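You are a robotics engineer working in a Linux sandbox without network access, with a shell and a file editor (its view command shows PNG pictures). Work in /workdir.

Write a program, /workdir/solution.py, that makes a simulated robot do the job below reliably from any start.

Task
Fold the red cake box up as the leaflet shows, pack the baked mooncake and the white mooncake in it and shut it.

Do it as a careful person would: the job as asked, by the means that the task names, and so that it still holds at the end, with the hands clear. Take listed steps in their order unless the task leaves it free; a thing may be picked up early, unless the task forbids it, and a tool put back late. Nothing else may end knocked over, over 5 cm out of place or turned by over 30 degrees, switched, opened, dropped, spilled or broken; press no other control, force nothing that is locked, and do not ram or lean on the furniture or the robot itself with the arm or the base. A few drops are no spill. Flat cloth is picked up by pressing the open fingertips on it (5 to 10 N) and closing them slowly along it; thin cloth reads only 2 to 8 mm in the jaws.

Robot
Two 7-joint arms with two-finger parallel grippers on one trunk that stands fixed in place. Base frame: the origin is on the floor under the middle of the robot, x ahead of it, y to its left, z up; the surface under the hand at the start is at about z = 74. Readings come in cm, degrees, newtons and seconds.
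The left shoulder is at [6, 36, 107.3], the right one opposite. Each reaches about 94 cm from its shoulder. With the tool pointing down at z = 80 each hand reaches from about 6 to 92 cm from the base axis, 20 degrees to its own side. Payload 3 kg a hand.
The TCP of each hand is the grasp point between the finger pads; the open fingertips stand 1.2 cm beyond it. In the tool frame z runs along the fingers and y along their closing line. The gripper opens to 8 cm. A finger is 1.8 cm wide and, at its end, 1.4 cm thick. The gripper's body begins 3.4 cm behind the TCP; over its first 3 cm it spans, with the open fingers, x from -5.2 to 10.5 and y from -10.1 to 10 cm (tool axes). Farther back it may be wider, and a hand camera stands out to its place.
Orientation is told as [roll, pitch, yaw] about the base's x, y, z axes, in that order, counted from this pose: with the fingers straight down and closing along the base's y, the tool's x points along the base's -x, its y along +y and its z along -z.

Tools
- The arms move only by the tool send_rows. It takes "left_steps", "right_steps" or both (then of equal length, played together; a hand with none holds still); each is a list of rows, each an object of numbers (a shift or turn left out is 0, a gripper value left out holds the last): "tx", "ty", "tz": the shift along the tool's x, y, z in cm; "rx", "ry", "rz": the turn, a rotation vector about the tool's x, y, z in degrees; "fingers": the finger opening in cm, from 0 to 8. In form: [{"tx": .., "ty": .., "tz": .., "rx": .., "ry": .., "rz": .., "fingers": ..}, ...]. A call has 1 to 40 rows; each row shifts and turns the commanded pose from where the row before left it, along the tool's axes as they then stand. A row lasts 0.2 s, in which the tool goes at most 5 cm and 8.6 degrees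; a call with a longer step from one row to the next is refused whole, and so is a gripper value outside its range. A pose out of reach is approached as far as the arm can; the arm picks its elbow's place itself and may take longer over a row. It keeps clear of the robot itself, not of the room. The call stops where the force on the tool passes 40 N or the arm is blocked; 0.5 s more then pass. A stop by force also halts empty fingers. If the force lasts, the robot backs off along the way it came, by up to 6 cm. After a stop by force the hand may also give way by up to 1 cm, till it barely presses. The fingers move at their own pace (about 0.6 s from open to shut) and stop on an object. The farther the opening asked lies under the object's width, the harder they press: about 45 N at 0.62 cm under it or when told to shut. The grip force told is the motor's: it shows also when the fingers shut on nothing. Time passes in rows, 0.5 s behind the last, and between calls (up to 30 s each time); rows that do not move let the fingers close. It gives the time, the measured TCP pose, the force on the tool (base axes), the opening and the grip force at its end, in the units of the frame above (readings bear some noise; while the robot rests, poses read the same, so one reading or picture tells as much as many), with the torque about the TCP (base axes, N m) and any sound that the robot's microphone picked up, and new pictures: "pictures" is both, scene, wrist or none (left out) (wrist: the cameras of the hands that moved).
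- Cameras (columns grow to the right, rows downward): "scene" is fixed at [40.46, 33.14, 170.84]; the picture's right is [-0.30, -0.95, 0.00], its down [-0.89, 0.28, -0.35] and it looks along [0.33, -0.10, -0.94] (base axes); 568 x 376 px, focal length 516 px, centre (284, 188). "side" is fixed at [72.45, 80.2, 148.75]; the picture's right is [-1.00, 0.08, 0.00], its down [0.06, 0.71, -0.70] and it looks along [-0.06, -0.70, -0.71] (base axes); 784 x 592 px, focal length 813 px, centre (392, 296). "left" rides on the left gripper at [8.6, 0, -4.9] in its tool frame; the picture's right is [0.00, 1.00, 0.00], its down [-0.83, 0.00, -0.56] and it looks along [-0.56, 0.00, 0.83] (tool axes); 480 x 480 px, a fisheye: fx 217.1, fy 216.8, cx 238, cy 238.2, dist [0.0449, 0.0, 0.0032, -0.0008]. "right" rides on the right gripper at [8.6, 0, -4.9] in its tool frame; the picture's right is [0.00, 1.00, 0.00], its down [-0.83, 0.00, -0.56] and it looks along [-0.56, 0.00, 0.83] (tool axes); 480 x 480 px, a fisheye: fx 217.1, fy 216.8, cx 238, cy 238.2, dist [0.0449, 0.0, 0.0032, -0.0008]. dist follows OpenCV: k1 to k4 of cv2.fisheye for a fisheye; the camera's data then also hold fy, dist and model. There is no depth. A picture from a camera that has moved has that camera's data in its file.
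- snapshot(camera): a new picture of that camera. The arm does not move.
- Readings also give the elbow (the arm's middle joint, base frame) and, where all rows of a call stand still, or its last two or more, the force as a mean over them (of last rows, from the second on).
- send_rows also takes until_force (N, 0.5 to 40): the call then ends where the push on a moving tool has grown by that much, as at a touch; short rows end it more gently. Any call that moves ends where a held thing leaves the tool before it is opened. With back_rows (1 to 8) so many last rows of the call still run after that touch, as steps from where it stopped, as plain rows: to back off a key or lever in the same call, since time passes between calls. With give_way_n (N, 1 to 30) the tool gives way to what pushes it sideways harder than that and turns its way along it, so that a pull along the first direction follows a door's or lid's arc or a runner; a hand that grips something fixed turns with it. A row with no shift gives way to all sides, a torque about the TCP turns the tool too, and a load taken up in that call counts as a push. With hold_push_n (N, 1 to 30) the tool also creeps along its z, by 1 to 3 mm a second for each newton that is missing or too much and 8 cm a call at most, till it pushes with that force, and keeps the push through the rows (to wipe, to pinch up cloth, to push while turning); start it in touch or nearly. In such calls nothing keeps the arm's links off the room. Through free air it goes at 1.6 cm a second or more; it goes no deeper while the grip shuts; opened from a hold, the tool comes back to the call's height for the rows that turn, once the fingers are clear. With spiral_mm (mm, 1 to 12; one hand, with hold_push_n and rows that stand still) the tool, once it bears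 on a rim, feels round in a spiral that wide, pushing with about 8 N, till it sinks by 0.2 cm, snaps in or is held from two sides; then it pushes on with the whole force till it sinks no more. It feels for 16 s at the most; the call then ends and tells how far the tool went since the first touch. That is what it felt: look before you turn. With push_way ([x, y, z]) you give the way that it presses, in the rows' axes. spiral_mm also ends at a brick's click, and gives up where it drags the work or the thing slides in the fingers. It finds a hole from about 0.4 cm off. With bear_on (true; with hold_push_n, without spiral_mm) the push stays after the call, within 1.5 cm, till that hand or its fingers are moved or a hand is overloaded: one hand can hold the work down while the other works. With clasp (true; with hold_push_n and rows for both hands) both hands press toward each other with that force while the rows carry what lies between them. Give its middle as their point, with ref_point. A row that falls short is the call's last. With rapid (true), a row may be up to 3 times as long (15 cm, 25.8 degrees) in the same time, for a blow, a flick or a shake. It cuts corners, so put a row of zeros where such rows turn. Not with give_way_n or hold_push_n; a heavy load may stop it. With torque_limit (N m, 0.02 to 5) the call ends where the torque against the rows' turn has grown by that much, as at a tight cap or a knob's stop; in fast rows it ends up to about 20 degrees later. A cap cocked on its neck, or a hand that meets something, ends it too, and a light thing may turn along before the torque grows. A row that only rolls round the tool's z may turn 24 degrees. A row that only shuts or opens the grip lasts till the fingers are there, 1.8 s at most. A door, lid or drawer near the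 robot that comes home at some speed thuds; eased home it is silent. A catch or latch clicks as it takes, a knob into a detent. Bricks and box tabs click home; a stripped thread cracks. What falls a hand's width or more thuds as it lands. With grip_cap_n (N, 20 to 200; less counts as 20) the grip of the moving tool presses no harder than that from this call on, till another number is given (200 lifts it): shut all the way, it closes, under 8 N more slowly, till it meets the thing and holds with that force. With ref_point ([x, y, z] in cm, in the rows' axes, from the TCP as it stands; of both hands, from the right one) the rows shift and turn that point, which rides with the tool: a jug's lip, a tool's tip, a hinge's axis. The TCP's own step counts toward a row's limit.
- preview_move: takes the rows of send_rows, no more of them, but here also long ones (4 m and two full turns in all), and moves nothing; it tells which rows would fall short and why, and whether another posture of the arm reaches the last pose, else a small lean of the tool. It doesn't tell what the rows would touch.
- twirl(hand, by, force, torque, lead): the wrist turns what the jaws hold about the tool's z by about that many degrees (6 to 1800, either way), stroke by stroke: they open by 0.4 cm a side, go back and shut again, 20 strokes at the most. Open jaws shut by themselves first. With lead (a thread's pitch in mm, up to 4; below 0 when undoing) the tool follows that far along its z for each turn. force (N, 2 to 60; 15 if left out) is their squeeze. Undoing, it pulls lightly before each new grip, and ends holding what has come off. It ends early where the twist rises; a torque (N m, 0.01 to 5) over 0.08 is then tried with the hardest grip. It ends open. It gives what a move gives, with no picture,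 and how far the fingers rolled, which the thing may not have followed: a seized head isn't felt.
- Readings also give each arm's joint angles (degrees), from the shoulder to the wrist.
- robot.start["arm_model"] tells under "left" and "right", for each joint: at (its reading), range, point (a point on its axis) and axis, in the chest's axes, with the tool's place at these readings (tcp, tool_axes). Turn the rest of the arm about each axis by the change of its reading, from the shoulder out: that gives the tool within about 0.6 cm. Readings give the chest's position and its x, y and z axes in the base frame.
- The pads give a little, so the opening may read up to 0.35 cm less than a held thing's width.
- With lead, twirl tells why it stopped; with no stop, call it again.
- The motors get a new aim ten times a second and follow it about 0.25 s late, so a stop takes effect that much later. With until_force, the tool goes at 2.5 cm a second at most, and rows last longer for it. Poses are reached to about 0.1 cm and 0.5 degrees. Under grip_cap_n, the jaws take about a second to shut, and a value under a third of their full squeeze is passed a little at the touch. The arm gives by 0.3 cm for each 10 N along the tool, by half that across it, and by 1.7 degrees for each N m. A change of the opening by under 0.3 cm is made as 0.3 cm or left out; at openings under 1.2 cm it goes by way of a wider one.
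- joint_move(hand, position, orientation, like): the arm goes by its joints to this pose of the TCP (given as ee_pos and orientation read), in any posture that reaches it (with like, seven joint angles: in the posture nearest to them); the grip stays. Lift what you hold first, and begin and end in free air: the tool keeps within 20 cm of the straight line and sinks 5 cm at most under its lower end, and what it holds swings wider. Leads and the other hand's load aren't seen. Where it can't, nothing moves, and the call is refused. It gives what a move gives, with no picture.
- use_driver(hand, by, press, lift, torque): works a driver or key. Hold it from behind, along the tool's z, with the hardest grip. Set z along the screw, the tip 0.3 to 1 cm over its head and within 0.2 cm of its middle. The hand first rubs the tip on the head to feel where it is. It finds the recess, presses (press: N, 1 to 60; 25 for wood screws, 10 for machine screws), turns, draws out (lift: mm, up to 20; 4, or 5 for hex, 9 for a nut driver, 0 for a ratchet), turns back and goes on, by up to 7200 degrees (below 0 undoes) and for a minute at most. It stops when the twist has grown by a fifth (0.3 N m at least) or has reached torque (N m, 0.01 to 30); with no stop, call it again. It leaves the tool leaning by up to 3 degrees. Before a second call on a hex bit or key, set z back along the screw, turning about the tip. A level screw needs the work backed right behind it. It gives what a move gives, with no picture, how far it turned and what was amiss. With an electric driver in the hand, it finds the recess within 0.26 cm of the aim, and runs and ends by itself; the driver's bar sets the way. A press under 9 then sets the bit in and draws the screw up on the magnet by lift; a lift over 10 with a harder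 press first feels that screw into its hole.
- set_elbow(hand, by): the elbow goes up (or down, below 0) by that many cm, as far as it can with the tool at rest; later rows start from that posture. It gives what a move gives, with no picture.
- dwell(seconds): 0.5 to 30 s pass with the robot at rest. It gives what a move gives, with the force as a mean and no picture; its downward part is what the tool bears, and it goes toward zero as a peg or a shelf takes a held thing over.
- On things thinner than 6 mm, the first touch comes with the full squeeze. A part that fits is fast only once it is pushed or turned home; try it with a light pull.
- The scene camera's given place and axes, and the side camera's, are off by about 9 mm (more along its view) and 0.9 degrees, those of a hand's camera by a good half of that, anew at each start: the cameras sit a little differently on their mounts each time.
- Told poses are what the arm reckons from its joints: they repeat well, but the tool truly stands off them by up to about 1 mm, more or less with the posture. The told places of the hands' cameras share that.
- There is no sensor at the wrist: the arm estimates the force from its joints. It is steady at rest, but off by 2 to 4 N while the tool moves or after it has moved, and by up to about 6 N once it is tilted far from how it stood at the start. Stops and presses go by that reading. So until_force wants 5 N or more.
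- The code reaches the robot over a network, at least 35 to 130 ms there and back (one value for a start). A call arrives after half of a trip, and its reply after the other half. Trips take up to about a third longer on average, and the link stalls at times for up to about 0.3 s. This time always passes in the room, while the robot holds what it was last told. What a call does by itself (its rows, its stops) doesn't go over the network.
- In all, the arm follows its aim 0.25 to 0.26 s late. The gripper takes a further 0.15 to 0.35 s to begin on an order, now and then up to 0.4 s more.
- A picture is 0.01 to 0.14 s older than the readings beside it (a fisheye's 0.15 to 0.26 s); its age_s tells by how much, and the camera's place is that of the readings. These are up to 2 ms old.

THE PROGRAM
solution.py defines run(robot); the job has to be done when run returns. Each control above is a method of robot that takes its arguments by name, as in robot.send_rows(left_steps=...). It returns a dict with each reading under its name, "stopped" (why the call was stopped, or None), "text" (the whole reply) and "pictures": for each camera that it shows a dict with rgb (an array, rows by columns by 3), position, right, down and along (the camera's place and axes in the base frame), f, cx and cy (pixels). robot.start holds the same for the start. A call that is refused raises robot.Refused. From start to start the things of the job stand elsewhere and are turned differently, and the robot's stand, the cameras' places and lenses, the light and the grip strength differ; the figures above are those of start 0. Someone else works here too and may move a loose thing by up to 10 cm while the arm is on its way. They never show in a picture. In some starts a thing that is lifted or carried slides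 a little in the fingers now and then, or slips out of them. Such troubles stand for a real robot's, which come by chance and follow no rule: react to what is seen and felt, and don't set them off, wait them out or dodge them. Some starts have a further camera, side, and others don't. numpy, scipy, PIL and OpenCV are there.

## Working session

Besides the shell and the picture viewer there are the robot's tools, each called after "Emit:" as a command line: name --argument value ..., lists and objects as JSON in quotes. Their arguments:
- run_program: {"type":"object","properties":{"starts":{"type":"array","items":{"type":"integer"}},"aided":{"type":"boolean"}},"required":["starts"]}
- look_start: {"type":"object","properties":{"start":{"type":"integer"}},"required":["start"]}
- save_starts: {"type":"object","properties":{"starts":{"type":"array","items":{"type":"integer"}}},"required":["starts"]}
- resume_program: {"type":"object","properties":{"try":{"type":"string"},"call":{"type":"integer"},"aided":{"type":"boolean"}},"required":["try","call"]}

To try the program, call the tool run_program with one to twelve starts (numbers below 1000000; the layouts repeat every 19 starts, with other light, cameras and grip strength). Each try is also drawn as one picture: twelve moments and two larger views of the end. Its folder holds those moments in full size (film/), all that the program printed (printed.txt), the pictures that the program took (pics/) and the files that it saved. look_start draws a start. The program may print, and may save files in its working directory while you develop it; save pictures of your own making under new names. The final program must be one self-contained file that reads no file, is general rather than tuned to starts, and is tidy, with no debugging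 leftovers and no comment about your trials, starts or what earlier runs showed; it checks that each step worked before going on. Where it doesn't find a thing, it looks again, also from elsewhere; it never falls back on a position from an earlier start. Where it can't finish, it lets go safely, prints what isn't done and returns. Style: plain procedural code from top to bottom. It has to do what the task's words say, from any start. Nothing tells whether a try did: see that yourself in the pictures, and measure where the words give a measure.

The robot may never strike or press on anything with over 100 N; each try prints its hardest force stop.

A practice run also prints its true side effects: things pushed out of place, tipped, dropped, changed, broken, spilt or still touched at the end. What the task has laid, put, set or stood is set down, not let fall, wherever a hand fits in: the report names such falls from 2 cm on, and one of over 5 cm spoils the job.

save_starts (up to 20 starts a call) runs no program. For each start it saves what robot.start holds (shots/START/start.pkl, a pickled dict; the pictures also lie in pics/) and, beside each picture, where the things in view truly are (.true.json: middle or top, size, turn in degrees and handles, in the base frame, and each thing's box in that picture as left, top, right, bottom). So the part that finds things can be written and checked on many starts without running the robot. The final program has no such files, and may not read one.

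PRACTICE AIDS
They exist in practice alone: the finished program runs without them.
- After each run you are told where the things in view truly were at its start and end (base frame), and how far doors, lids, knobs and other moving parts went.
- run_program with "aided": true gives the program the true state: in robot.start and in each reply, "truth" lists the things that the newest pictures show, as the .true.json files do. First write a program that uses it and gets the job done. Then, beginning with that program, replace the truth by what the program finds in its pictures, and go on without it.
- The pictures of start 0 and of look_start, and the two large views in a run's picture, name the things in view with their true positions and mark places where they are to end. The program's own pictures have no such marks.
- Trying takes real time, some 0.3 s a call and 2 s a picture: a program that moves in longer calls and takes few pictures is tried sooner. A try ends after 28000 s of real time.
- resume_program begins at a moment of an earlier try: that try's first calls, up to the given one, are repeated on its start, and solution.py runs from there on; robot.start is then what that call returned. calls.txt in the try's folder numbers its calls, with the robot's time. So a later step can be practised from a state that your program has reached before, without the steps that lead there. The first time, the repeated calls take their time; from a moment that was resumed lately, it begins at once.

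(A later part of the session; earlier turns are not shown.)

```bash
cd /workdir; cut -c1-300 runs/043_start1/log.txt | sed -n 12,80p
```

```text
14 t22 travel:432<drag<bring  
15 t25 travel:432<hold<drag |r -1.09 0.08 10.07 F 2 -1 2 w8.00 g0.1  
16 t28 travel:441<hold<drag |r -1.15 0.26 2.45 F 2 -2 3 w8.00 g0.1  
17 t29 hold:466<drag<bring |r -1.14 0.13 1.77 F 2 -3 11 w8.00 g0.1  
18 t30 hold:470<drag<bring |r -1.14 0.13 1.76 F 2 -4 16 w8.00 g0.0  
20 t37 carry_along:630<drag<bring |r -2.99 1.62 1.75 F 6 -5 14 w8.00 g0.2 |box 53.7 0.8 y-27 t0  
21 t38 lift:476<drag<bring |r -3.18 1.74 2.38 F 1 -1 -1 w8.00 g0.1 |box 53.6 0.9 y-27 t0  
22 t40 lift:477<drag<bring |r -3.14 1.82 8.24 F 1 -3 1 w8.00 g0.1  
23 t42 travel:432<overlook<look  
  == look cpu 0.4 err -0.22 0.02 yaw -0.0 at 53.4 0.9 -27  | true  | share 0.8
26 t45 travel:432<drag<bring  
27 t46 travel:432<hold<drag |r -1.29 0.07 9.94 F 1 -2 1 w8.00 g0.0  
28 t50 travel:441<hold<drag |r -1.24 0.11 2.53 F 1 -1 3 w8.00 g0.0  
29 t51 hold:466<drag<bring |r -1.32 0.16 1.73 F -3 -4 10 w8.00 g0.1  
30 t52 hold:470<drag<bring |r -1.31 0.16 1.72 F -4 -5 16 w8.00 g0.1  
32 t57 carry_along:630<drag<bring |r -2.03 1.12 1.76 F 6 -7 14 w7.96 g0.0 |box 53.2 1.8 y-24 t0  
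33 t58 lift:476<drag<bring |r -2.29 1.08 2.37 F 2 -0 1 w8.00 g0.0 |box 53.1 1.9 y-24 t0  
34 t59 lift:477<drag<bring |r -2.30 1.08 8.07 F 1 -2 0 w8.00 g0.0  
35 t61 travel:432<overlook<look  
  == look cpu 0.4 err -0.27 -0.07 yaw -0.2 at 52.8 1.8 -24  | true  | share 0.68
38 t64 travel:432<drag<bring  
39 t65 travel:432<hold<drag |r -1.37 0.07 9.93 F 1 -3 2 w8.00 g0.1  
40 t69 travel:441<hold<drag |r -1.20 -0.04 2.42 F 0 -3 2 w8.00 g0.0  
41 t70 hold:466<drag<bring |r -1.19 0.01 1.75 F -1 -5 12 w8.00 g0.1  
42 t71 hold:470<drag<bring |r -1.18 0.01 1.74 F -2 -6 14 w8.00 g0.0  
43 t72 hold:470<drag<bring |r -1.18 0.01 1.74 F -2 -6 16 w8.00 g0.1  
45 t76 carry_along:630<drag<bring |r -1.62 1.20 1.74 F 4 -5 16 w8.00 g0.1 |box 52.9 1.9 y-22 t0  
46 t77 lift:476<drag<bring |r -1.83 1.15 2.26 F 2 -2 1 w8.00 g0.0 |box 52.8 2.0 y-22 t0  
47 t78 lift:477<drag<bring |r -1.83 1.20 8.03 F 2 -2 -1 w8.00 g0.0  
48 t80 travel:432<overlook<look  
  == look cpu 0.4 err -0.27 0.01 yaw -0.1 at 52.5 2.0 -22  | true  | share 0.91
51 t83 travel:432<drag<bring  
52 t84 travel:432<hold<drag |r -1.27 -0.02 9.91 F 2 -3 2 w8.00 g0.1  
53 t88 travel:441<hold<drag |r -1.31 0.14 2.46 F 1 -3 3 w8.00 g0.0  
54 t89 hold:466<drag<bring |r -1.24 0.26 1.76 F 1 -4 10 w8.00 g0.1  
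55 t90 hold:470<drag<bring |r -1.24 0.26 1.76 F 0 -5 14 w8.00 g0.1  
56 t90 hold:470<drag<bring |r -1.24 0.26 1.75 F -0 -5 16 w8.00 g0.0  
58 t94 carry_along:630<drag<bring |r -1.56 1.16 1.75 F 3 -8 16 w7.96 g0.1 |box 52.8 2.1 y-21 t0  
59 t96 lift:476<drag<bring |r -1.63 1.03 2.30 F 1 -2 2 w8.00 g0.0 |box 52.7 2.3 y-21 t0  
60 t97 lift:477<drag<bring |r -1.67 1.07 8.00 F 3 -2 0 w8.00 g0.1  
61 t99 travel:432<overlook<look  
  == look cpu 0.4 err -0.22 -0.10 yaw 0.4 at 52.5 2.2 -21  | true  | share 0.87
64 t101 travel:432<drag<bring  
65 t103 travel:432<hold<drag |r -1.30 0.05 10.04 F 1 -1 0 w8.00 g0.1  
66 t107 travel:441<hold<drag |r -1.15 0.01 2.41 F 1 -3 1 w8.00 g0.1  
67 t108 hold:466<drag<bring |r -1.15 0.03 1.74 F -0 -5 11 w8.00 g0.2  
68 t108 hold:470<drag<bring |r -1.15 0.03 1.74 F -0 -5 13 w8.00 g0.0  
70 t112 carry_along:630<drag<bring |r -1.35 0.88 1.76 F 3 -6 14 w8.00 g0.0 |box 52.7 2.4 y-19 t0  
71 t113 lift:476<drag<bring |r -1.46 0.97 2.38 F 2 -3 0 w8.00 g0.0 |box 52.6 2.4 y-19 t0  
72 t114 lift:477<drag<bring |r -1.45 0.93 8.23 F 2 -2 1 w8.00 g0.1  
73 t117 travel:432<overlook<look  
  == look cpu 0.4 err -0.15 0.05 yaw 0.2 at 52.4 2.4 -19  | true  | share 0.9
76 t119 travel:432<drag<bring  
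77 t121 travel:432<hold<drag |r -1.17 0.18 9.97 F 1 -2 1 w8.00 g0.0  
78 t124 travel:441<hold<drag |r -1.17 0.21 2.51 F 1 -2 2 w8.00 g0.1  
79 t126 hold:466<drag<bring |r -1.19 0.25 1.75 F 1 -3 8 w8.00 g0.0  
80 t126 hold:470<drag<bring |r -1.19 0.25 1.74 F -0 -6 14 w8.00 g0.1  
82 t130 carry_along:630<drag<bring |r -1.38 0.78 1.76 F 3 -7 14 w8.00 g0.1 |box 52.7 2.5 y-18 t0  
83 t131 lift:476<drag<bring |r -1.41 0.85 2.32 F 1 -2 0 w8.00 g0.0 |box 52.6 2.6 y-17 t0  
84 t132 lift:477<drag<bring |r -1.43 0.85 8.16 F 1 -1 2 w8.00 g0.1  
85 t134 travel:432<overlook<look  
  == look cpu 0.4 err -0.22 0.09 yaw -0.3 at 52.4 2.7 -17  | true  | share 0.87
  !! TROUBLE the box does not get to its place
Traceback (most recent call last):
  File "solution.py", line 1113, in carry_out
    step()
    ~~~~^^
  File "solution.py", line 788, in fold_sides
    bring(lengthwise(), FLOOR_V + 0.5)
```

```bash
cd /workdir; cut -c1-290 runs/043_start6/log.txt | sed -n '7,400p' | grep -v "travel:432" | awk 'NR>22' | head -130
```

```text
44 t75 come_in:717<crease_right<fold_pair |l -3.46 -13.76 -1.79 F 0 -2 1 w2.52 g0.1 |r -0.14 10.10 1.75 F 6 -2 19 w5.96 g0.1  
45 t83 crease_right:738<fold_pair<fold_sides |l -3.28 -12.29 9.43 F -0 -0 1 w2.52 g0.4 |r -0.15 9.10 1.77 F 0 -2 16 w5.96 g0.0 |box 53.2 2.7 y-179 t27 bw=8 fw=2 ls=2 rfe=1 rlw=4 rs=27 
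46 t85 crease_right:739<fold_pair<fold_sides |l -3.41 -12.48 9.42 F -1 -0 1 w2.52 g0.1 |r -0.05 10.54 5.04 F 2 -3 -2 w6.00 g0.1 |box 53.1 2.5 y-179 t26 bw=4 rlw=2 rs=26 
47 t88 crease_right:740<fold_pair<fold_sides |l -3.40 -17.51 -1.80 F -0 0 -1 w2.52 g0.2 |r -0.02 10.97 5.03 F 2 -2 2 w6.00 g0.0 |box 53.1 2.9 y-179 t0 bw=2 ls=1 
  == look cpu 0.7 err -0.01 -0.04 yaw 0.4 at 53.1 2.9 -179 side-1=2 side+1=30 | true bw=2 rs=26 | share 0.62
51 t93 stand_by:723<fold_pair<fold_sides  
53 t97 travel:441<hold<fold_pair |r -0.08 4.42 2.29 F 2 -2 3 w7.50 g0.0  
54 t98 hold:466<fold_pair<fold_sides |r -0.13 4.40 1.70 F 3 1 14 w7.46 g0.1  
55 t99 hold:470<fold_pair<fold_sides |r -0.13 4.40 1.69 F 5 2 18 w7.46 g0.0  
57 t106 travel:441<come_in<overfold |l 0.29 -15.96 -0.98 F 0 -1 1 w6.00 g0.0 |r -0.05 4.39 1.69 F 5 2 18 w7.46 g0.1 |box 53.2 2.9 y-179 t0  
58 t107 come_in:717<overfold<fold_pair |l 0.27 -13.89 -1.02 F -2 -2 1 w6.00 g0.0 |r -0.05 4.38 1.69 F 5 2 18 w7.46 g0.0  
59 t113 overfold:760<fold_pair<fold_sides |l 0.14 -7.78 3.54 F -1 -4 3 w6.00 g0.1 |r -0.08 4.38 1.69 F 4 1 18 w7.46 g0.1 fw=0 lbe=-2 ls=132 
60 t115 overfold:761<fold_pair<fold_sides |l 0.14 -7.67 3.47 F 0 -3 3 w6.00 g0.2 |r -0.10 4.35 1.70 F 4 1 18 w7.46 g0.1 ls=134 
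61 t118 overfold:762<fold_pair<fold_sides |l 0.20 -12.08 5.04 F -0 -0 2 w6.00 g0.1 |r -0.10 4.35 1.70 F 4 1 18 w7.46 g0.1 ls=73 
62 t119 lift:476<fold_pair<fold_sides |l 0.16 -12.11 6.30 F -0 0 1 w6.00 g0.0 |r 0.06 4.43 2.06 F 1 -2 -0 w7.50 g0.0  
63 t120 lift:477<fold_pair<fold_sides |l 0.23 -12.12 12.04 F -1 -0 0 w6.00 g0.0 |r 0.04 4.39 7.91 F 2 -2 0 w7.50 g0.1  
64 t121 fold_pair:781<fold_sides |l 0.23 -12.12 12.05 F -1 -0 0 w6.00 g0.1 |r 0.05 12.37 7.94 F 0 -4 -1 w7.50 g0.0  
66 t126 travel:441<hold<fold_pair |l 0.20 -4.23 2.27 F 0 1 3 w7.50 g0.1 |r -0.01 12.36 7.90 F -0 -1 -1 w7.50 g0.0  
67 t128 hold:466<fold_pair<fold_sides |l 0.10 -4.23 1.63 F 3 0 13 w7.50 g0.6 |r 0.03 12.37 7.92 F -0 -1 -1 w7.50 g0.1  
68 t128 hold:470<fold_pair<fold_sides |l 0.09 -4.23 1.62 F 6 -1 19 w7.50 g0.0 |r 0.04 12.36 7.94 F -0 -1 -1 w7.50 g0.1  
70 t134 travel:441<come_in<overfold |l 0.06 -4.21 1.62 F 5 -1 20 w7.50 g0.2 |r 0.07 16.24 1.67 F 3 -3 2 w6.00 g0.0  
71 t135 come_in:717<overfold<fold_pair |l 0.15 -4.21 1.62 F 5 -1 19 w7.50 g0.2 |r 0.12 14.17 1.75 F 3 -2 0 w6.00 g0.0 |box 53.3 2.9 y-179 t0  
72 t141 overfold:760<fold_pair<fold_sides |l 0.13 -4.23 1.62 F 4 -1 19 w7.50 g0.0 |r 0.09 7.86 3.53 F 0 4 3 w6.02 g0.6 bw=1 rbe=-1 rfe=0 rs=132 
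73 t143 overfold:761<fold_pair<fold_sides |l 0.02 -4.28 1.62 F 2 -2 18 w7.50 g0.2 |r 0.18 7.16 2.78 F 7 10 18 w6.00 g0.7 |box 53.3 2.9 y-178 t0 rbe=-34 rfe=-34 rs=149 
74 t146 overfold:762<fold_pair<fold_sides |l 0.10 -4.27 1.62 F 2 -2 18 w7.50 g0.2 |r 0.18 11.34 3.80 F -0 -2 3 w6.00 g0.2 |box 53.3 2.9 y-179 t0 rbe=-16 rfe=-16 rs=78 
75 t147 lift:476<fold_pair<fold_sides |l 0.26 -4.16 2.13 F -1 1 2 w7.50 g0.1 |r 0.09 11.36 5.03 F 2 -3 -2 w6.00 g0.1  
76 t148 lift:477<fold_pair<fold_sides |l 0.22 -4.29 7.90 F -1 1 -0 w7.50 g0.1 |r 0.09 11.39 10.77 F 3 -3 -1 w6.00 g0.0  
81 t154 travel:441<search<look  
  == look cpu 2.8 err 0.17 -0.17 yaw 1.3 at 53.5 2.7 -178 side+1=85 side-1=75 | true ls=73 rbe=-16 rfe=-16 rs=78 | share 0.64
#### STEP 2 folding the ears in after call 90
91 t167 stand_by:723<fold_ears  
93 t172 travel:441<grip_side<fold_ears |r -0.38 9.41 7.39 F 1 -1 3 w3.64 g0.0  
94 t174 grip_side:654<fold_ears |r -0.40 9.07 3.35 F 2 -1 2 w3.64 g0.1  
95 t177 grip_side:655<fold_ears |r -0.35 8.89 3.39 F 2 -2 3 w0.28 g39.9 |box 53.2 2.7 y-178 t0 rs=85 
96 t178 grip_side:659<fold_ears |r -0.40 8.86 3.39 F 7 1 16 w0.28 g39.9  
98 t183 travel:441<sweep_ear<fold_ears |l 10.35 -13.41 2.80 F -0 0 2 w0.00 g30.8 |r -0.34 8.86 3.36 F 4 -1 13 w0.28 g40.6  
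99 t190 sweep_ear:806<fold_ears |l 9.54 -6.55 3.69 F -1 0 1 w0.00 g31.9 |r -0.35 8.87 3.34 F 4 -0 13 w0.28 g40.0 lfe=82 ls=64 
100 t190 sweep_ear:807<fold_ears |l 9.55 -6.55 7.67 F -1 -1 1 w0.00 g31.1 |r -0.34 8.87 3.34 F 1 -1 11 w0.28 g39.9 lfe=79 
102 t195 travel:441<sweep_ear<fold_ears |l -10.60 -13.40 2.91 F -0 -1 2 w0.00 g30.8 |r -0.43 8.87 3.32 F 2 -1 9 w0.28 g40.4 |box 53.2 2.7 y-178 t0  
103 t201 sweep_ear:806<fold_ears |l -9.90 -6.50 3.76 F -1 1 1 w0.00 g31.0 |r -0.42 8.85 3.30 F 2 -2 12 w0.28 g39.7 lbe=77 ls=66 
104 t202 sweep_ear:807<fold_ears |l -9.90 -6.47 7.79 F -2 -1 0 w0.00 g30.6 |r -0.42 8.86 3.30 F 1 -1 9 w0.28 g39.9  
105 t204 let_go:482<fold_ears |l -9.93 -6.47 7.77 F -2 -1 1 w0.00 g31.3 |r -0.42 8.86 3.30 F 0 -3 1 w3.58 g0.0 rs=78 
106 t206 let_go:483<fold_ears |l -9.94 -6.47 7.75 F -2 -1 1 w0.00 g31.1 |r -0.39 9.32 7.78 F 2 -3 -0 w3.58 g0.0  
108 t211 travel:441<grip_side<fold_ears |l -0.26 -10.60 7.03 F -1 -0 1 w3.60 g0.1 |r -0.40 9.28 7.78 F 0 -1 0 w3.58 g0.0  
109 t213 grip_side:654<fold_ears |l -0.30 -9.60 3.20 F -2 0 2 w3.60 g0.1 |r -0.41 9.27 7.77 F 0 -1 0 w3.58 g0.1  
110 t215 grip_side:655<fold_ears |l -0.28 -9.49 3.30 F -2 -0 4 w0.28 g40.3 |r -0.39 9.38 7.78 F 0 -1 0 w3.58 g0.1 |box 53.2 2.8 y-178 t0 ls=75 
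111 t216 grip_side:659<fold_ears |l -0.29 -9.49 3.30 F 2 -2 14 w0.28 g40.1 |r -0.37 9.38 7.79 F 0 -1 0 w3.58 g0.0  
113 t222 travel:441<sweep_ear<fold_ears |l -0.23 -9.47 3.29 F 0 -1 12 w0.28 g39.8 |r 10.25 13.17 2.87 F 3 -1 2 w0.00 g30.8  
114 t229 sweep_ear:806<fold_ears |l -0.37 -9.45 3.22 F -0 -1 12 w0.28 g40.0 |r 9.73 6.03 3.62 F 1 -2 1 w0.00 g30.6 |box 53.4 2.8 y-177 t0 rbe=-14 rfe=78 rs=71 
115 t230 sweep_ear:807<fold_ears |l -0.37 -9.45 3.22 F -2 -2 14 w0.28 g40.2 |r 9.72 5.99 7.63 F 2 -3 -0 w0.00 g30.6  
117 t234 travel:441<sweep_ear<fold_ears |l -0.44 -9.43 3.22 F -2 -1 14 w0.28 g40.1 |r -10.42 13.31 2.84 F 1 -2 2 w0.00 g30.6 |box 53.3 2.8 y-177 t0  
118 t241 sweep_ear:806<fold_ears |l -0.25 -9.43 3.19 F -1 -1 11 w0.28 g40.6 |r -9.85 6.16 3.57 F 3 -4 1 w0.00 g31.0 |box 53.3 2.8 y-178 t0 rbe=77 rs=69 
119 t241 sweep_ear:807<fold_ears |l -0.25 -9.43 3.19 F -1 -1 11 w0.28 g39.5 |r -9.90 6.10 7.64 F 2 -1 -1 w0.00 g31.5  
120 t243 let_go:482<fold_ears |l -0.23 -9.46 3.15 F -1 0 2 w3.58 g0.1 |r -9.92 6.07 7.61 F 4 -3 -1 w0.00 g31.1 ls=74 
121 t244 let_go:483<fold_ears |l -0.19 -10.66 7.51 F -1 0 2 w3.58 g0.0 |r -9.92 6.07 7.60 F 2 -2 -1 w0.00 g31.3  
  == look cpu 1.1 err 0.00 0.04 yaw 0.5 at 53.3 2.8 -177 side+1=72 side-1=79 frontear+1=80 frontear-1=81 backear+1=78 backear-1=79 | true lbe=77 lfe=79 ls=74 rbe=77 rfe=78 rs=69 | share 0.74
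#### STEP 3 rolling the front wall over after call 124
127 t256 travel:441<grip_side<slide |l 0.11 -10.10 7.23 F -1 0 2 w3.64 g0.1  
128 t259 grip_side:654<slide<bring |l 0.10 -9.36 3.34 F -1 0 2 w3.64 g0.0  
129 t261 grip_side:655<slide<bring |l 0.18 -9.27 3.36 F 0 0 2 w0.28 g40.3 ls=78 
130 t268 carry_along:630<slide<bring |l 0.13 -9.29 3.40 F 0 -2 2 w0.28 g39.7 |box 52.9 5.9 y90 t0 l=-1 
131 t270 let_go:482<slide<bring |l 0.04 -9.36 3.50 F 0 -1 2 w3.58 g0.1 |box 52.8 5.9 y90 t0 ls=74 
132 t272 let_go:483<slide<bring |l 0.08 -10.23 7.92 F -0 0 1 w3.58 g0.0  
134 t275 travel:441<overlook<look  
  == look cpu 0.5 err 0.11 0.01 yaw -0.0 at 52.9 5.9 -270  | true lbe=77 lfe=79 ls=74 rbe=76 rfe=78 rs=69 | share 0.71
137 t277 stand_by:723<roll_front  
139 t281 travel:441<grip_side<roll_front |r -4.17 -10.14 7.16 F 2 1 3 w3.64 g0.1  
140 t283 grip_side:654<roll_front |r -4.14 -9.36 3.20 F 1 0 2 w3.64 g0.0  
141 t285 grip_side:655<roll_front |r -4.14 -9.26 3.21 F 1 0 2 w0.28 g39.9 |box 52.9 5.9 y90 t0 ls=78 
142 t286 grip_side:659<roll_front |r -4.13 -9.30 3.21 F -1 2 8 w0.28 g39.9  
144 t295 travel:441<come_in<roll_front |l 21.43 2.99 -2.71 F 0 -2 2 w3.04 g0.1 |r -4.11 -9.27 3.21 F 2 1 6 w0.28 g40.0  
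145 t297 come_in:717<roll_front |l 18.93 3.03 -2.73 F 1 -0 1 w3.02 g0.1 |r -4.12 -9.27 3.21 F 1 1 6 w0.28 g39.8  
146 t303 roll_front:844 |l 7.49 2.77 5.90 F 10 3 2 w2.96 g0.0 |r -4.06 -9.34 3.23 F -2 0 6 w0.30 g40.1 |box 52.8 5.2 y92 t0 fw=99 iw=10 lfe=148 ls=78 rfe=118 rs=68 wt=23 
147 t306 roll_front:846 |l 6.97 2.69 5.25 F 11 8 23 w4.12 g1.7 |r -4.01 -9.41 3.19 F -4 -2 6 w0.30 g40.2 |box 52.8 5.1 y92 t0 fw=100 iw=4 lfe=152 ls=76 rfe=137 rs=73 wt=61 
148 t308 let_go:482<roll_front |l 6.79 2.61 5.17 F 7 6 22 w4.14 g2.6 |r -3.92 -9.38 3.22 F 0 0 -1 w3.60 g0.1 |box 52.8 5.0 y92 t0 fw=102 lfe=144 ls=74 rfe=145 wt=63 
149 t309 let_go:483<roll_front |l 6.78 2.62 5.17 F 6 6 22 w4.14 g2.6 |r -5.44 -10.19 7.40 F 3 1 -1 w3.60 g0.1  
150 t310 roll_front:848 |l 6.74 2.61 5.15 F 5 6 21 w4.16 g3.1 |r -13.41 -9.93 13.34 F 2 0 0 w3.60 g0.1 lfe=147 ls=72 rfe=146 
151 t312 roll_front:851 |l 6.56 2.59 5.46 F 5 9 37 w3.80 g6.6 |r -13.42 -9.86 13.37 F 3 2 0 w3.60 g0.1 iw=1 lfe=148 rfe=148 wt=65 
152 t313 roll_front:851 |l 6.89 2.61 5.87 F -0 1 12 w3.70 g2.2 |r -13.07 -9.85 13.32 F 1 1 1 w3.60 g0.0 |box 52.9 4.6 y92 t0 fw=99 iw=3 lfe=128 ls=71 rfe=129 rs=72 wt=56 stopped in row 2 (left hand): the force on the tool passed its limit at 44 N (the readings are from after the stop); the
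     joints ('left', [62, 28, -34, 134, 80, 36, -40], [50.0, 11.4, 79.9]) ('right', [-30, 54, 60, 104, -28, 52, -52], [63.2, -8.1, 87.3])
153 t314 roll_front:851 |l 6.89 2.65 6.17 F 2 1 9 w3.38 g1.0 |r -12.76 -9.73 13.34 F -0 3 -0 w3.60 g0.0 |box 53.0 4.2 y92 t0 fw=98 iw=5 lfe=124 ls=73 rfe=124 rs=73 stopped in row 5 (left hand): the force on the tool passed its limit at 49 N (the readings are from after the stop); the comma
     joints ('left', [65, 28, -34, 133, 74, 33, -33], [50.1, 11.0, 80.2]) ('right', [-31, 54, 60, 104, -28, 52, -52], [63.2, -8.2, 87.3])
154 t316 roll_front:851 |l 6.84 2.61 6.35 F -0 -1 9 w2.96 g1.0 |r -12.55 -9.71 13.31 F 1 1 0 w3.60 g0.1 |box 53.1 4.0 y92 t0 fw=94 iw=6 lfe=119 ls=77 rfe=117 rs=79 wt=62 stopped in row 6 (left hand): the force on the tool passed its limit at 42 N (the readings are from after the stop); the
     joints ('left', [68, 28, -36, 133, 67, 31, -25], [50.2, 10.7, 80.4]) ('right', [-31, 54, 60, 104, -28, 52, -52], [63.2, -8.2, 87.3])
155 t318 roll_front:851 |l 6.82 2.68 6.22 F -0 0 11 w2.58 g1.2 |r -12.41 -9.58 13.32 F 2 -0 -1 w3.60 g0.0 |box 53.2 3.9 y92 t0 fw=91 iw=3 lfe=113 ls=86 rfe=105 rs=87 wt=81 stopped in row 8 (left hand): the force on the tool passed its limit at 44 N (the readings are from after the stop); t
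     joints ('left', [72, 30, -38, 133, 60, 30, -17], [50.3, 10.6, 80.2]) ('right', [-31, 54, 60, 104, -28, 52, -52], [63.2, -8.2, 87.3])
156 t320 roll_front:851 |l 6.82 2.70 6.31 F -0 2 14 w2.08 g1.0 |r -12.38 -9.44 13.34 F 1 2 2 w3.60 g0.1 |box 53.3 3.9 y92 t0 fw=87 iw=4 lfe=104 rfe=94 wt=84 stopped in row 7 (left hand): the force on the tool passed its limit at 48 N (the readings are from after the stop); the commanded po
     joints ('left', [73, 30, -40, 132, 56, 30, -13], [50.4, 10.6, 80.3]) ('right', [-30, 54, 60, 104, -28, 52, -52], [63.2, -8.1, 87.3])
157 t322 roll_front:851 |l 6.92 2.62 6.33 F -1 -0 11 w1.72 g0.5 |r -12.32 -9.48 13.31 F 2 2 -0 w3.60 g0.1 |box 53.3 3.8 y92 t0 fw=84 iw=5 lfe=98 ls=87 rfe=90 wt=87 stopped in row 7 (left hand): the force on the tool passed its limit at 44 N (the readings are from after the stop); the comma
     joints ('left', [74, 31, -40, 132, 54, 30, -11], [50.4, 10.6, 80.3]) ('right', [-30, 54, 60, 104, -28, 52, -52], [63.2, -8.2, 87.3])
158 t324 roll_front:851 |l 7.11 2.58 6.38 F 1 -1 8 w1.32 g0.7 |r -12.16 -9.38 13.31 F 2 1 1 w3.60 g0.0 |box 53.4 3.7 y92 t0 fw=79 iw=7 lfe=91 rs=88 wt=89 stopped in row 7 (left hand): the force on the tool passed its limit at 46 N (the readings are from after the stop); the commanded pose 
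     joints ('left', [74, 31, -41, 132, 52, 30, -10], [50.6, 10.7, 80.4]) ('right', [-30, 54, 60, 104, -28, 52, -52], [63.2, -8.1, 87.3])
159 t324 roll_front:853 |l 7.12 2.59 6.33 F 2 1 5 w0.08 g1.7 |r -12.02 -9.36 13.33 F 2 1 1 w3.60 g0.2 |box 53.4 3.6 y92 t0 iw=3 ls=88 wt=93 stopped in row 2 (left hand): the force on the tool passed its limit at 40 N (the readings are from after the stop); the commanded pose is now the mea
     joints ('left', [75, 31, -41, 132, 51, 30, -8], [50.6, 10.6, 80.3]) ('right', [-30, 54, 60, 104, -28, 52, -52], [63.2, -8.1, 87.3])
160 t326 let_go:482<roll_front |l 7.88 2.54 6.25 F 1 1 5 w3.56 g0.0 |r -11.19 -9.38 13.35 F 3 1 1 w3.60 g0.0 |box 53.4 2.8 y92 t0 fw=91 lfe=101 ls=88 rfe=97 wt=81 
161 t328 let_go:483<roll_front |l 10.92 2.37 10.62 F -1 -0 1 w3.56 g0.0 |r -8.84 -9.22 13.34 F 2 0 2 w3.60 g0.1 |box 53.5 0.3 y93 t0 fw=59 iw=2 lfe=85 ls=74 rfe=84 rs=79 wt=53 
  !! TROUBLE the inner wall has not come down
162 t329 retreat:491 |l 10.92 2.37 10.61 F -0 -0 1 w3.56 g0.1 |r -8.84 -9.21 13.34 F 2 0 2 w3.60 g0.1  
163 t331 retreat:494 |r -8.88 -9.22 13.33 F -0 1 1 w3.60 g0.1  
164 t332 retreat:491 |r -8.84 -9.22 13.34 F 2 1 -0 w3.60 g0.0  
165 t334 retreat:494  
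  !! TROUBLE the box does not look as it should
  == look cpu 3.0 err 1.48 -15.15 yaw -173.0 at 55.0 -14.8 -80  | true fw=59 lbe=76 lfe=85 ls=74 rbe=76 rfe=84 rs=79 wt=53 | share 0.1
Traceback (most recent call last):
  File "solution.py", line 1112, in carry_out
    look()
    ~~~~^^
  File "solution.py", line 1199, in look
    try: return _look(*creases, **k)
                ~~~~~^^^^^^^^^^^^^^^
  File "solution.py", line 552, in look
    raise Trouble('the box does not look as it should')
<run_path>.Trouble: the box does not look as it should

During handling of the above exception, another exception occurred:

Traceback (most recent call last):
  File "solution.py", line 1231, in run
    try: _run(Proxy(robot))
         ~~~~^^^^^^^^^^^^^^
  File "solution.py", line 1127, in run
    fault = carry_out(step)
  File "solution.py", line 1222, in carry_out
    fault = _carry_out(step)
  File "solution.py", line 1117, in carry_out
    retreat()
    ~~~~~~~^^
  File "solution.py", line 489, in retreat
    p, R = measured(hand)
           ~~~~~~~~^^^^^^
```

```bash
cd /workdir; cut -c1-330 runs/043_start0/log.txt | sed -n '7,60p' | grep -v "lift:"; cat w/f1.py | head -60
```

```text
  == survey err -0.01 0.07 yaw 0.0 at 63.1 10.5 52  | true  | share 0.97
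  out [-0.7   0.71  0.  ] edge -12.077667222944275 mounts {'left': array([ 0.13, -0.23, -0.53, -0.64, -0.55,  0.35]), 'right': array([ 0.45, -0.45,  0.67, -0.01,  0.14,  0.11]), 'scene': array([-0.01,  0.93, -2.33, -0.31,  0.26, -0.94])} table 74.0
  cake baked err [-0.34  0.    0.  ] true [89.4, 37.1, 76.1] tilt 0
  cake white err [-0.04 -0.02  0.  ] true [80.7, 34.6, 76.1] tilt 0
#### STEP 1 folding the sides up after call 13
14 t24 travel:432<drag<bring  
15 t28 travel:432<hold<drag |r -1.05 0.55 10.07 F 1 1 1 w7.99 g0.1  
16 t32 travel:441<hold<drag |r -1.01 0.28 2.52 F 1 -0 1 w7.99 g0.1  
17 t33 hold:466<drag<bring |r -0.94 0.28 1.76 F -1 1 8 w7.99 g0.0 |box 63.2 10.4 y52 t0  
18 t34 hold:470<drag<bring |r -0.94 0.28 1.75 F -1 1 12 w7.99 g0.0  
19 t35 hold:470<drag<bring |r -0.94 0.28 1.75 F -3 1 16 w7.99 g0.1  
21 t41 carry_along:630<drag<bring |r -1.10 1.54 1.75 F -0 -5 13 w7.99 g0.0 |box 53.0 20.3 y49 t0  
24 t46 travel:432<overlook<look  
  == look cpu 0.4 err -0.07 -0.00 yaw -0.2 at 52.7 20.4 49  | true  | share 0.96
27 t48 travel:432<drag<bring  
28 t50 travel:432<hold<drag |r -1.03 0.16 9.90 F 3 -0 -0 w7.99 g0.0  
29 t54 travel:441<hold<drag |r -1.08 0.21 2.46 F 0 -1 0 w7.99 g0.1  
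30 t55 hold:466<drag<bring |r -0.99 0.21 1.76 F -2 1 8 w7.99 g0.0  
31 t56 hold:470<drag<bring |r -0.98 0.22 1.75 F -3 1 11 w7.99 g0.1  
32 t56 hold:470<drag<bring |r -0.98 0.21 1.75 F -4 2 14 w7.99 g0.1  
34 t58 carry_along:630<drag<bring |r -0.97 0.22 1.77 F 1 -4 13 w7.99 g0.0 |box 51.9 21.1 y47 t0  
37 t62 travel:432<overlook<look  
  == look cpu 0.5 err -0.11 0.03 yaw 0.4 at 51.7 21.2 47  | true  | share 0.92
40 t64 stand_by:723<crease_right<fold_pair  
41 t66 travel:432<hold<crease_right |r -0.03 -10.12 9.96 F 1 -1 1 w6.01 g0.0  
42 t69 travel:441<hold<crease_right |r 0.09 -10.14 2.35 F 2 -0 0 w6.01 g0.0  
43 t70 hold:466<crease_right<fold_pair |r 0.05 -10.22 1.67 F -3 2 12 w6.01 g0.4 |box 51.8 21.3 y47 t0  
44 t71 hold:470<crease_right<fold_pair |r 0.08 -10.14 1.66 F -4 3 16 w6.01 g0.5 |box 51.9 21.3 y47 t0  
45 t72 hold:470<crease_right<fold_pair |r 0.08 -10.14 1.66 F -5 1 18 w6.01 g0.8  
46 t75 travel:432<come_in<crease_right |l -3.86 19.37 19.95 F -1 -2 0 w2.52 g0.0 |r 0.05 -10.22 1.66 F -3 1 18 w6.01 g0.1 |box 51.9 21.4 y47 t0  left hand out of reach, approached as far as the arm can: row 3 (row 3: joint 2, 4 at its end (1 is at the shoulder); short by 2.9 cm and 6.0 degrees)
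     joints ('left', [-57, -98, 73, 174, 90, 101, -92], [35.1, 31.8, 94.0]) ('right', [41, 60, 0, 73, 19, 51, -109], [59.4, 14.5, 75.7])
47 t76 travel:432<come_in<crease_right |l -3.77 19.21 19.71 F -1 -2 -0 w2.52 g0.1 |r 0.05 -10.22 1.66 F -3 1 18 w6.01 g0.3  left hand out of reach, approached as far as the arm can: row 1 (row 1: joint 4 at its end (1 is at the shoulder); short by 3.2 cm and 6.0 degrees)
     joints ('left', [-56, -95, 73, 174, 90, 97, -92], [35.3, 31.7, 93.7]) ('right', [41, 60, 0, 73, 19, 51, -109], [59.4, 14.5, 75.7])
48 t76 travel:432<come_in<crease_right |l -3.71 19.08 19.43 F -1 -2 2 w2.52 g0.0 |r 0.06 -10.21 1.66 F -3 1 18 w6.01 g0.1  left hand out of reach, approached as far as the arm can: row 1 (row 1: joint 4 at its end (1 is at the shoulder); short by 3.1 cm and 6.0 degrees)
     joints ('left', [-55, -92, 73, 174, 90, 94, -92], [35.4, 31.7, 93.4]) ('right', [41, 60, 0, 73, 19, 51, -109], [59.4, 14.5, 75.7])
  !! TROUBLE a hand fell short
49 t78 retreat:491 |l -3.69 19.08 19.44 F -1 -2 2 w2.52 g0.1 |r 0.06 -10.21 1.66 F -3 1 18 w6.01 g0.1  
50 t80 retreat:494 |r 0.06 -10.21 1.66 F -3 1 18 w6.01 g0.8  
51 t82 retreat:491 |r 0.06 -10.21 1.66 F -2 2 18 w6.01 g0.5  
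52 t84 retreat:494 |r 0.09 -10.88 13.51 F 1 0 -0 w6.01 g0.0 |box 51.9 21.3 y47 t0  
53 t87 travel:432<overlook<look  
  == look cpu 0.4 err -0.04 0.06 yaw 0.3 at 51.9 21.4 47  | true  | share 0.98
56 t89 stand_by:723<crease_right<fold_pair  
57 t91 travel:432<hold<crease_right |r 0.08 -10.15 9.85 F -0 1 0 w6.01 g0.1  
58 t94 travel:441<hold<crease_right |r 0.11 -10.11 2.50 F 1 1 0 w6.01 g0.1  
59 t96 hold:466<crease_right<fold_pair |r 0.07 -10.08 1.68 F -1 0 11 w6.01 g0.8 |box 52.0 21.3 y47 t0  
60 t96 hold:470<crease_right<fold_pair |r 0.06 -10.15 1.66 F -4 1 16 w6.01 g1.0 |box 52.0 21.4 y47 t0  
61 t97 hold:470<crease_right<fold_pair |r 0.13 -10.16 1.66 F -4 1 18 w6.01 g1.2  
62 t99 travel:432<come_in<crease_right |l -3.97 19.31 19.77 F -1 -1 0 w2.48 g0.1 |r 0.08 -10.09 1.66 F -2 1 18 w6.01 g0.8 |box 52.1 21.4 y47 t0  left hand out of reach, approached as far as the arm can: row 3 (row 3: joint 4 at its end (1 is at the shoulder); short by 2.6 cm and 5.0 degrees)
     joints ('left', [-56, -95, 73, 174, 90, 98, -92], [35.3, 31.7, 93.8]) ('right', [21, 64, 28, 72, -14, 50, -93], [59.5, 14.6, 75.7])

def run(robot):
    begin(robot); c, u, v = S['box']
    edge = np.array([50, -11.0, 74]); n = np.array([0, 1.0, 0])
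    move({h: [(np.array([*S['aim'][h][0][:2], 108]), S['aim'][h][1])] for h in HANDS})
    travel('left', np.array([45, 20, 104.]), stance(v), 3)
    travel('right', at(0, -3, 34), stance(-v), 8)
    hold('right', at(-2, 0), stance(-v, v, 25), 8, 8); st('hold')
    p, R = S['aim']['right']
    turn = rot(Z, -4)
    need = 3.0 - (p - c + (turn @ v) * 13.47 + c - edge) @ n
    go('right', [(p + need * n, turn @ R)], step=0.8); st('drag %.1f' % need)
    go('right', [shifted('right', 2 * Z)])
    c, u, v = true_box()
    hold('right', at(-14.7, -10.3), stance(-v, -v, 15), 8, 20); st('holdB')
    H = at(-3.5, -FLOOR_V, 0.15)
    arc = lambda a: pusher(H, v, 22.12, a, 35, 1.8)
    p, R = arc(-2)
    travel('left', p + 2.5 * v, R, 3)
    go('left', [arc(-2)], step=0.6); st('under')
    for a0, a1 in [(-2, 20), (20, 45), (45, 64)]:
        go('left', [arc(a) for a in np.linspace(a0, a1, 9)[1:]]); st('R %d' % a1)
    snap()
    go('left', [arc(a) for a in np.linspace(64, 0, 20)[1:]]); st('back')
    go('right', [shifted('right', 3.5 * Z - v)], step=0.4); st('released')
    c, u, v = true_box()
    hold('right', at(0, -5.5), stance(-v, -v, 8), 8, 15); st('hold floor')
    H = at(0, FLOOR_V, 0.15)
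    arc = lambda a: pusher(H, v, WALL, a, np.interp(a, [20, 80], [35, 20]))
    p, R = S['aim']['left']
    go('left', [(p + v, R, 6), (arc(0)[0] + v, R, 6)], step=1)
    for a0, a1 in [(0, 45), (45, 90), (90, 135), (135, 165)]:
        go('left', [arc(a) for a in np.linspace(a0, a1, 9)[1:]]); st('A %d' % a1)
    H = at(0, -FLOOR_V, 0.15)
    arc = lambda a: pusher(H, -v, WALL, a, np.interp(a, [20, 80], [18, 20]), np.interp(a, [20, 45], [0.9, 1.6]))
    p, R = arc(22)
    travel('right', p - 1.5 * v, R, 6, 7); st('at B')
    for a0, a1 in [(20, 45), (45, 90), (90, 135), (135, 165)]:
        go('right', [arc(a) for a in np.linspace(a0, a1, 9)[1:]]); st('B %d' % a1)
    snap()
    move({h: [pusher(at(0, SIGN[h] * FLOOR_V, 0.15), SIGN[h] * v, WALL, a, 20) for a in np.linspace(160, 65, 14)] for h in HANDS}); st('open')
    move({h: [shifted(h, 10 * Z)] for h in HANDS}); st('up')
    snap()
```

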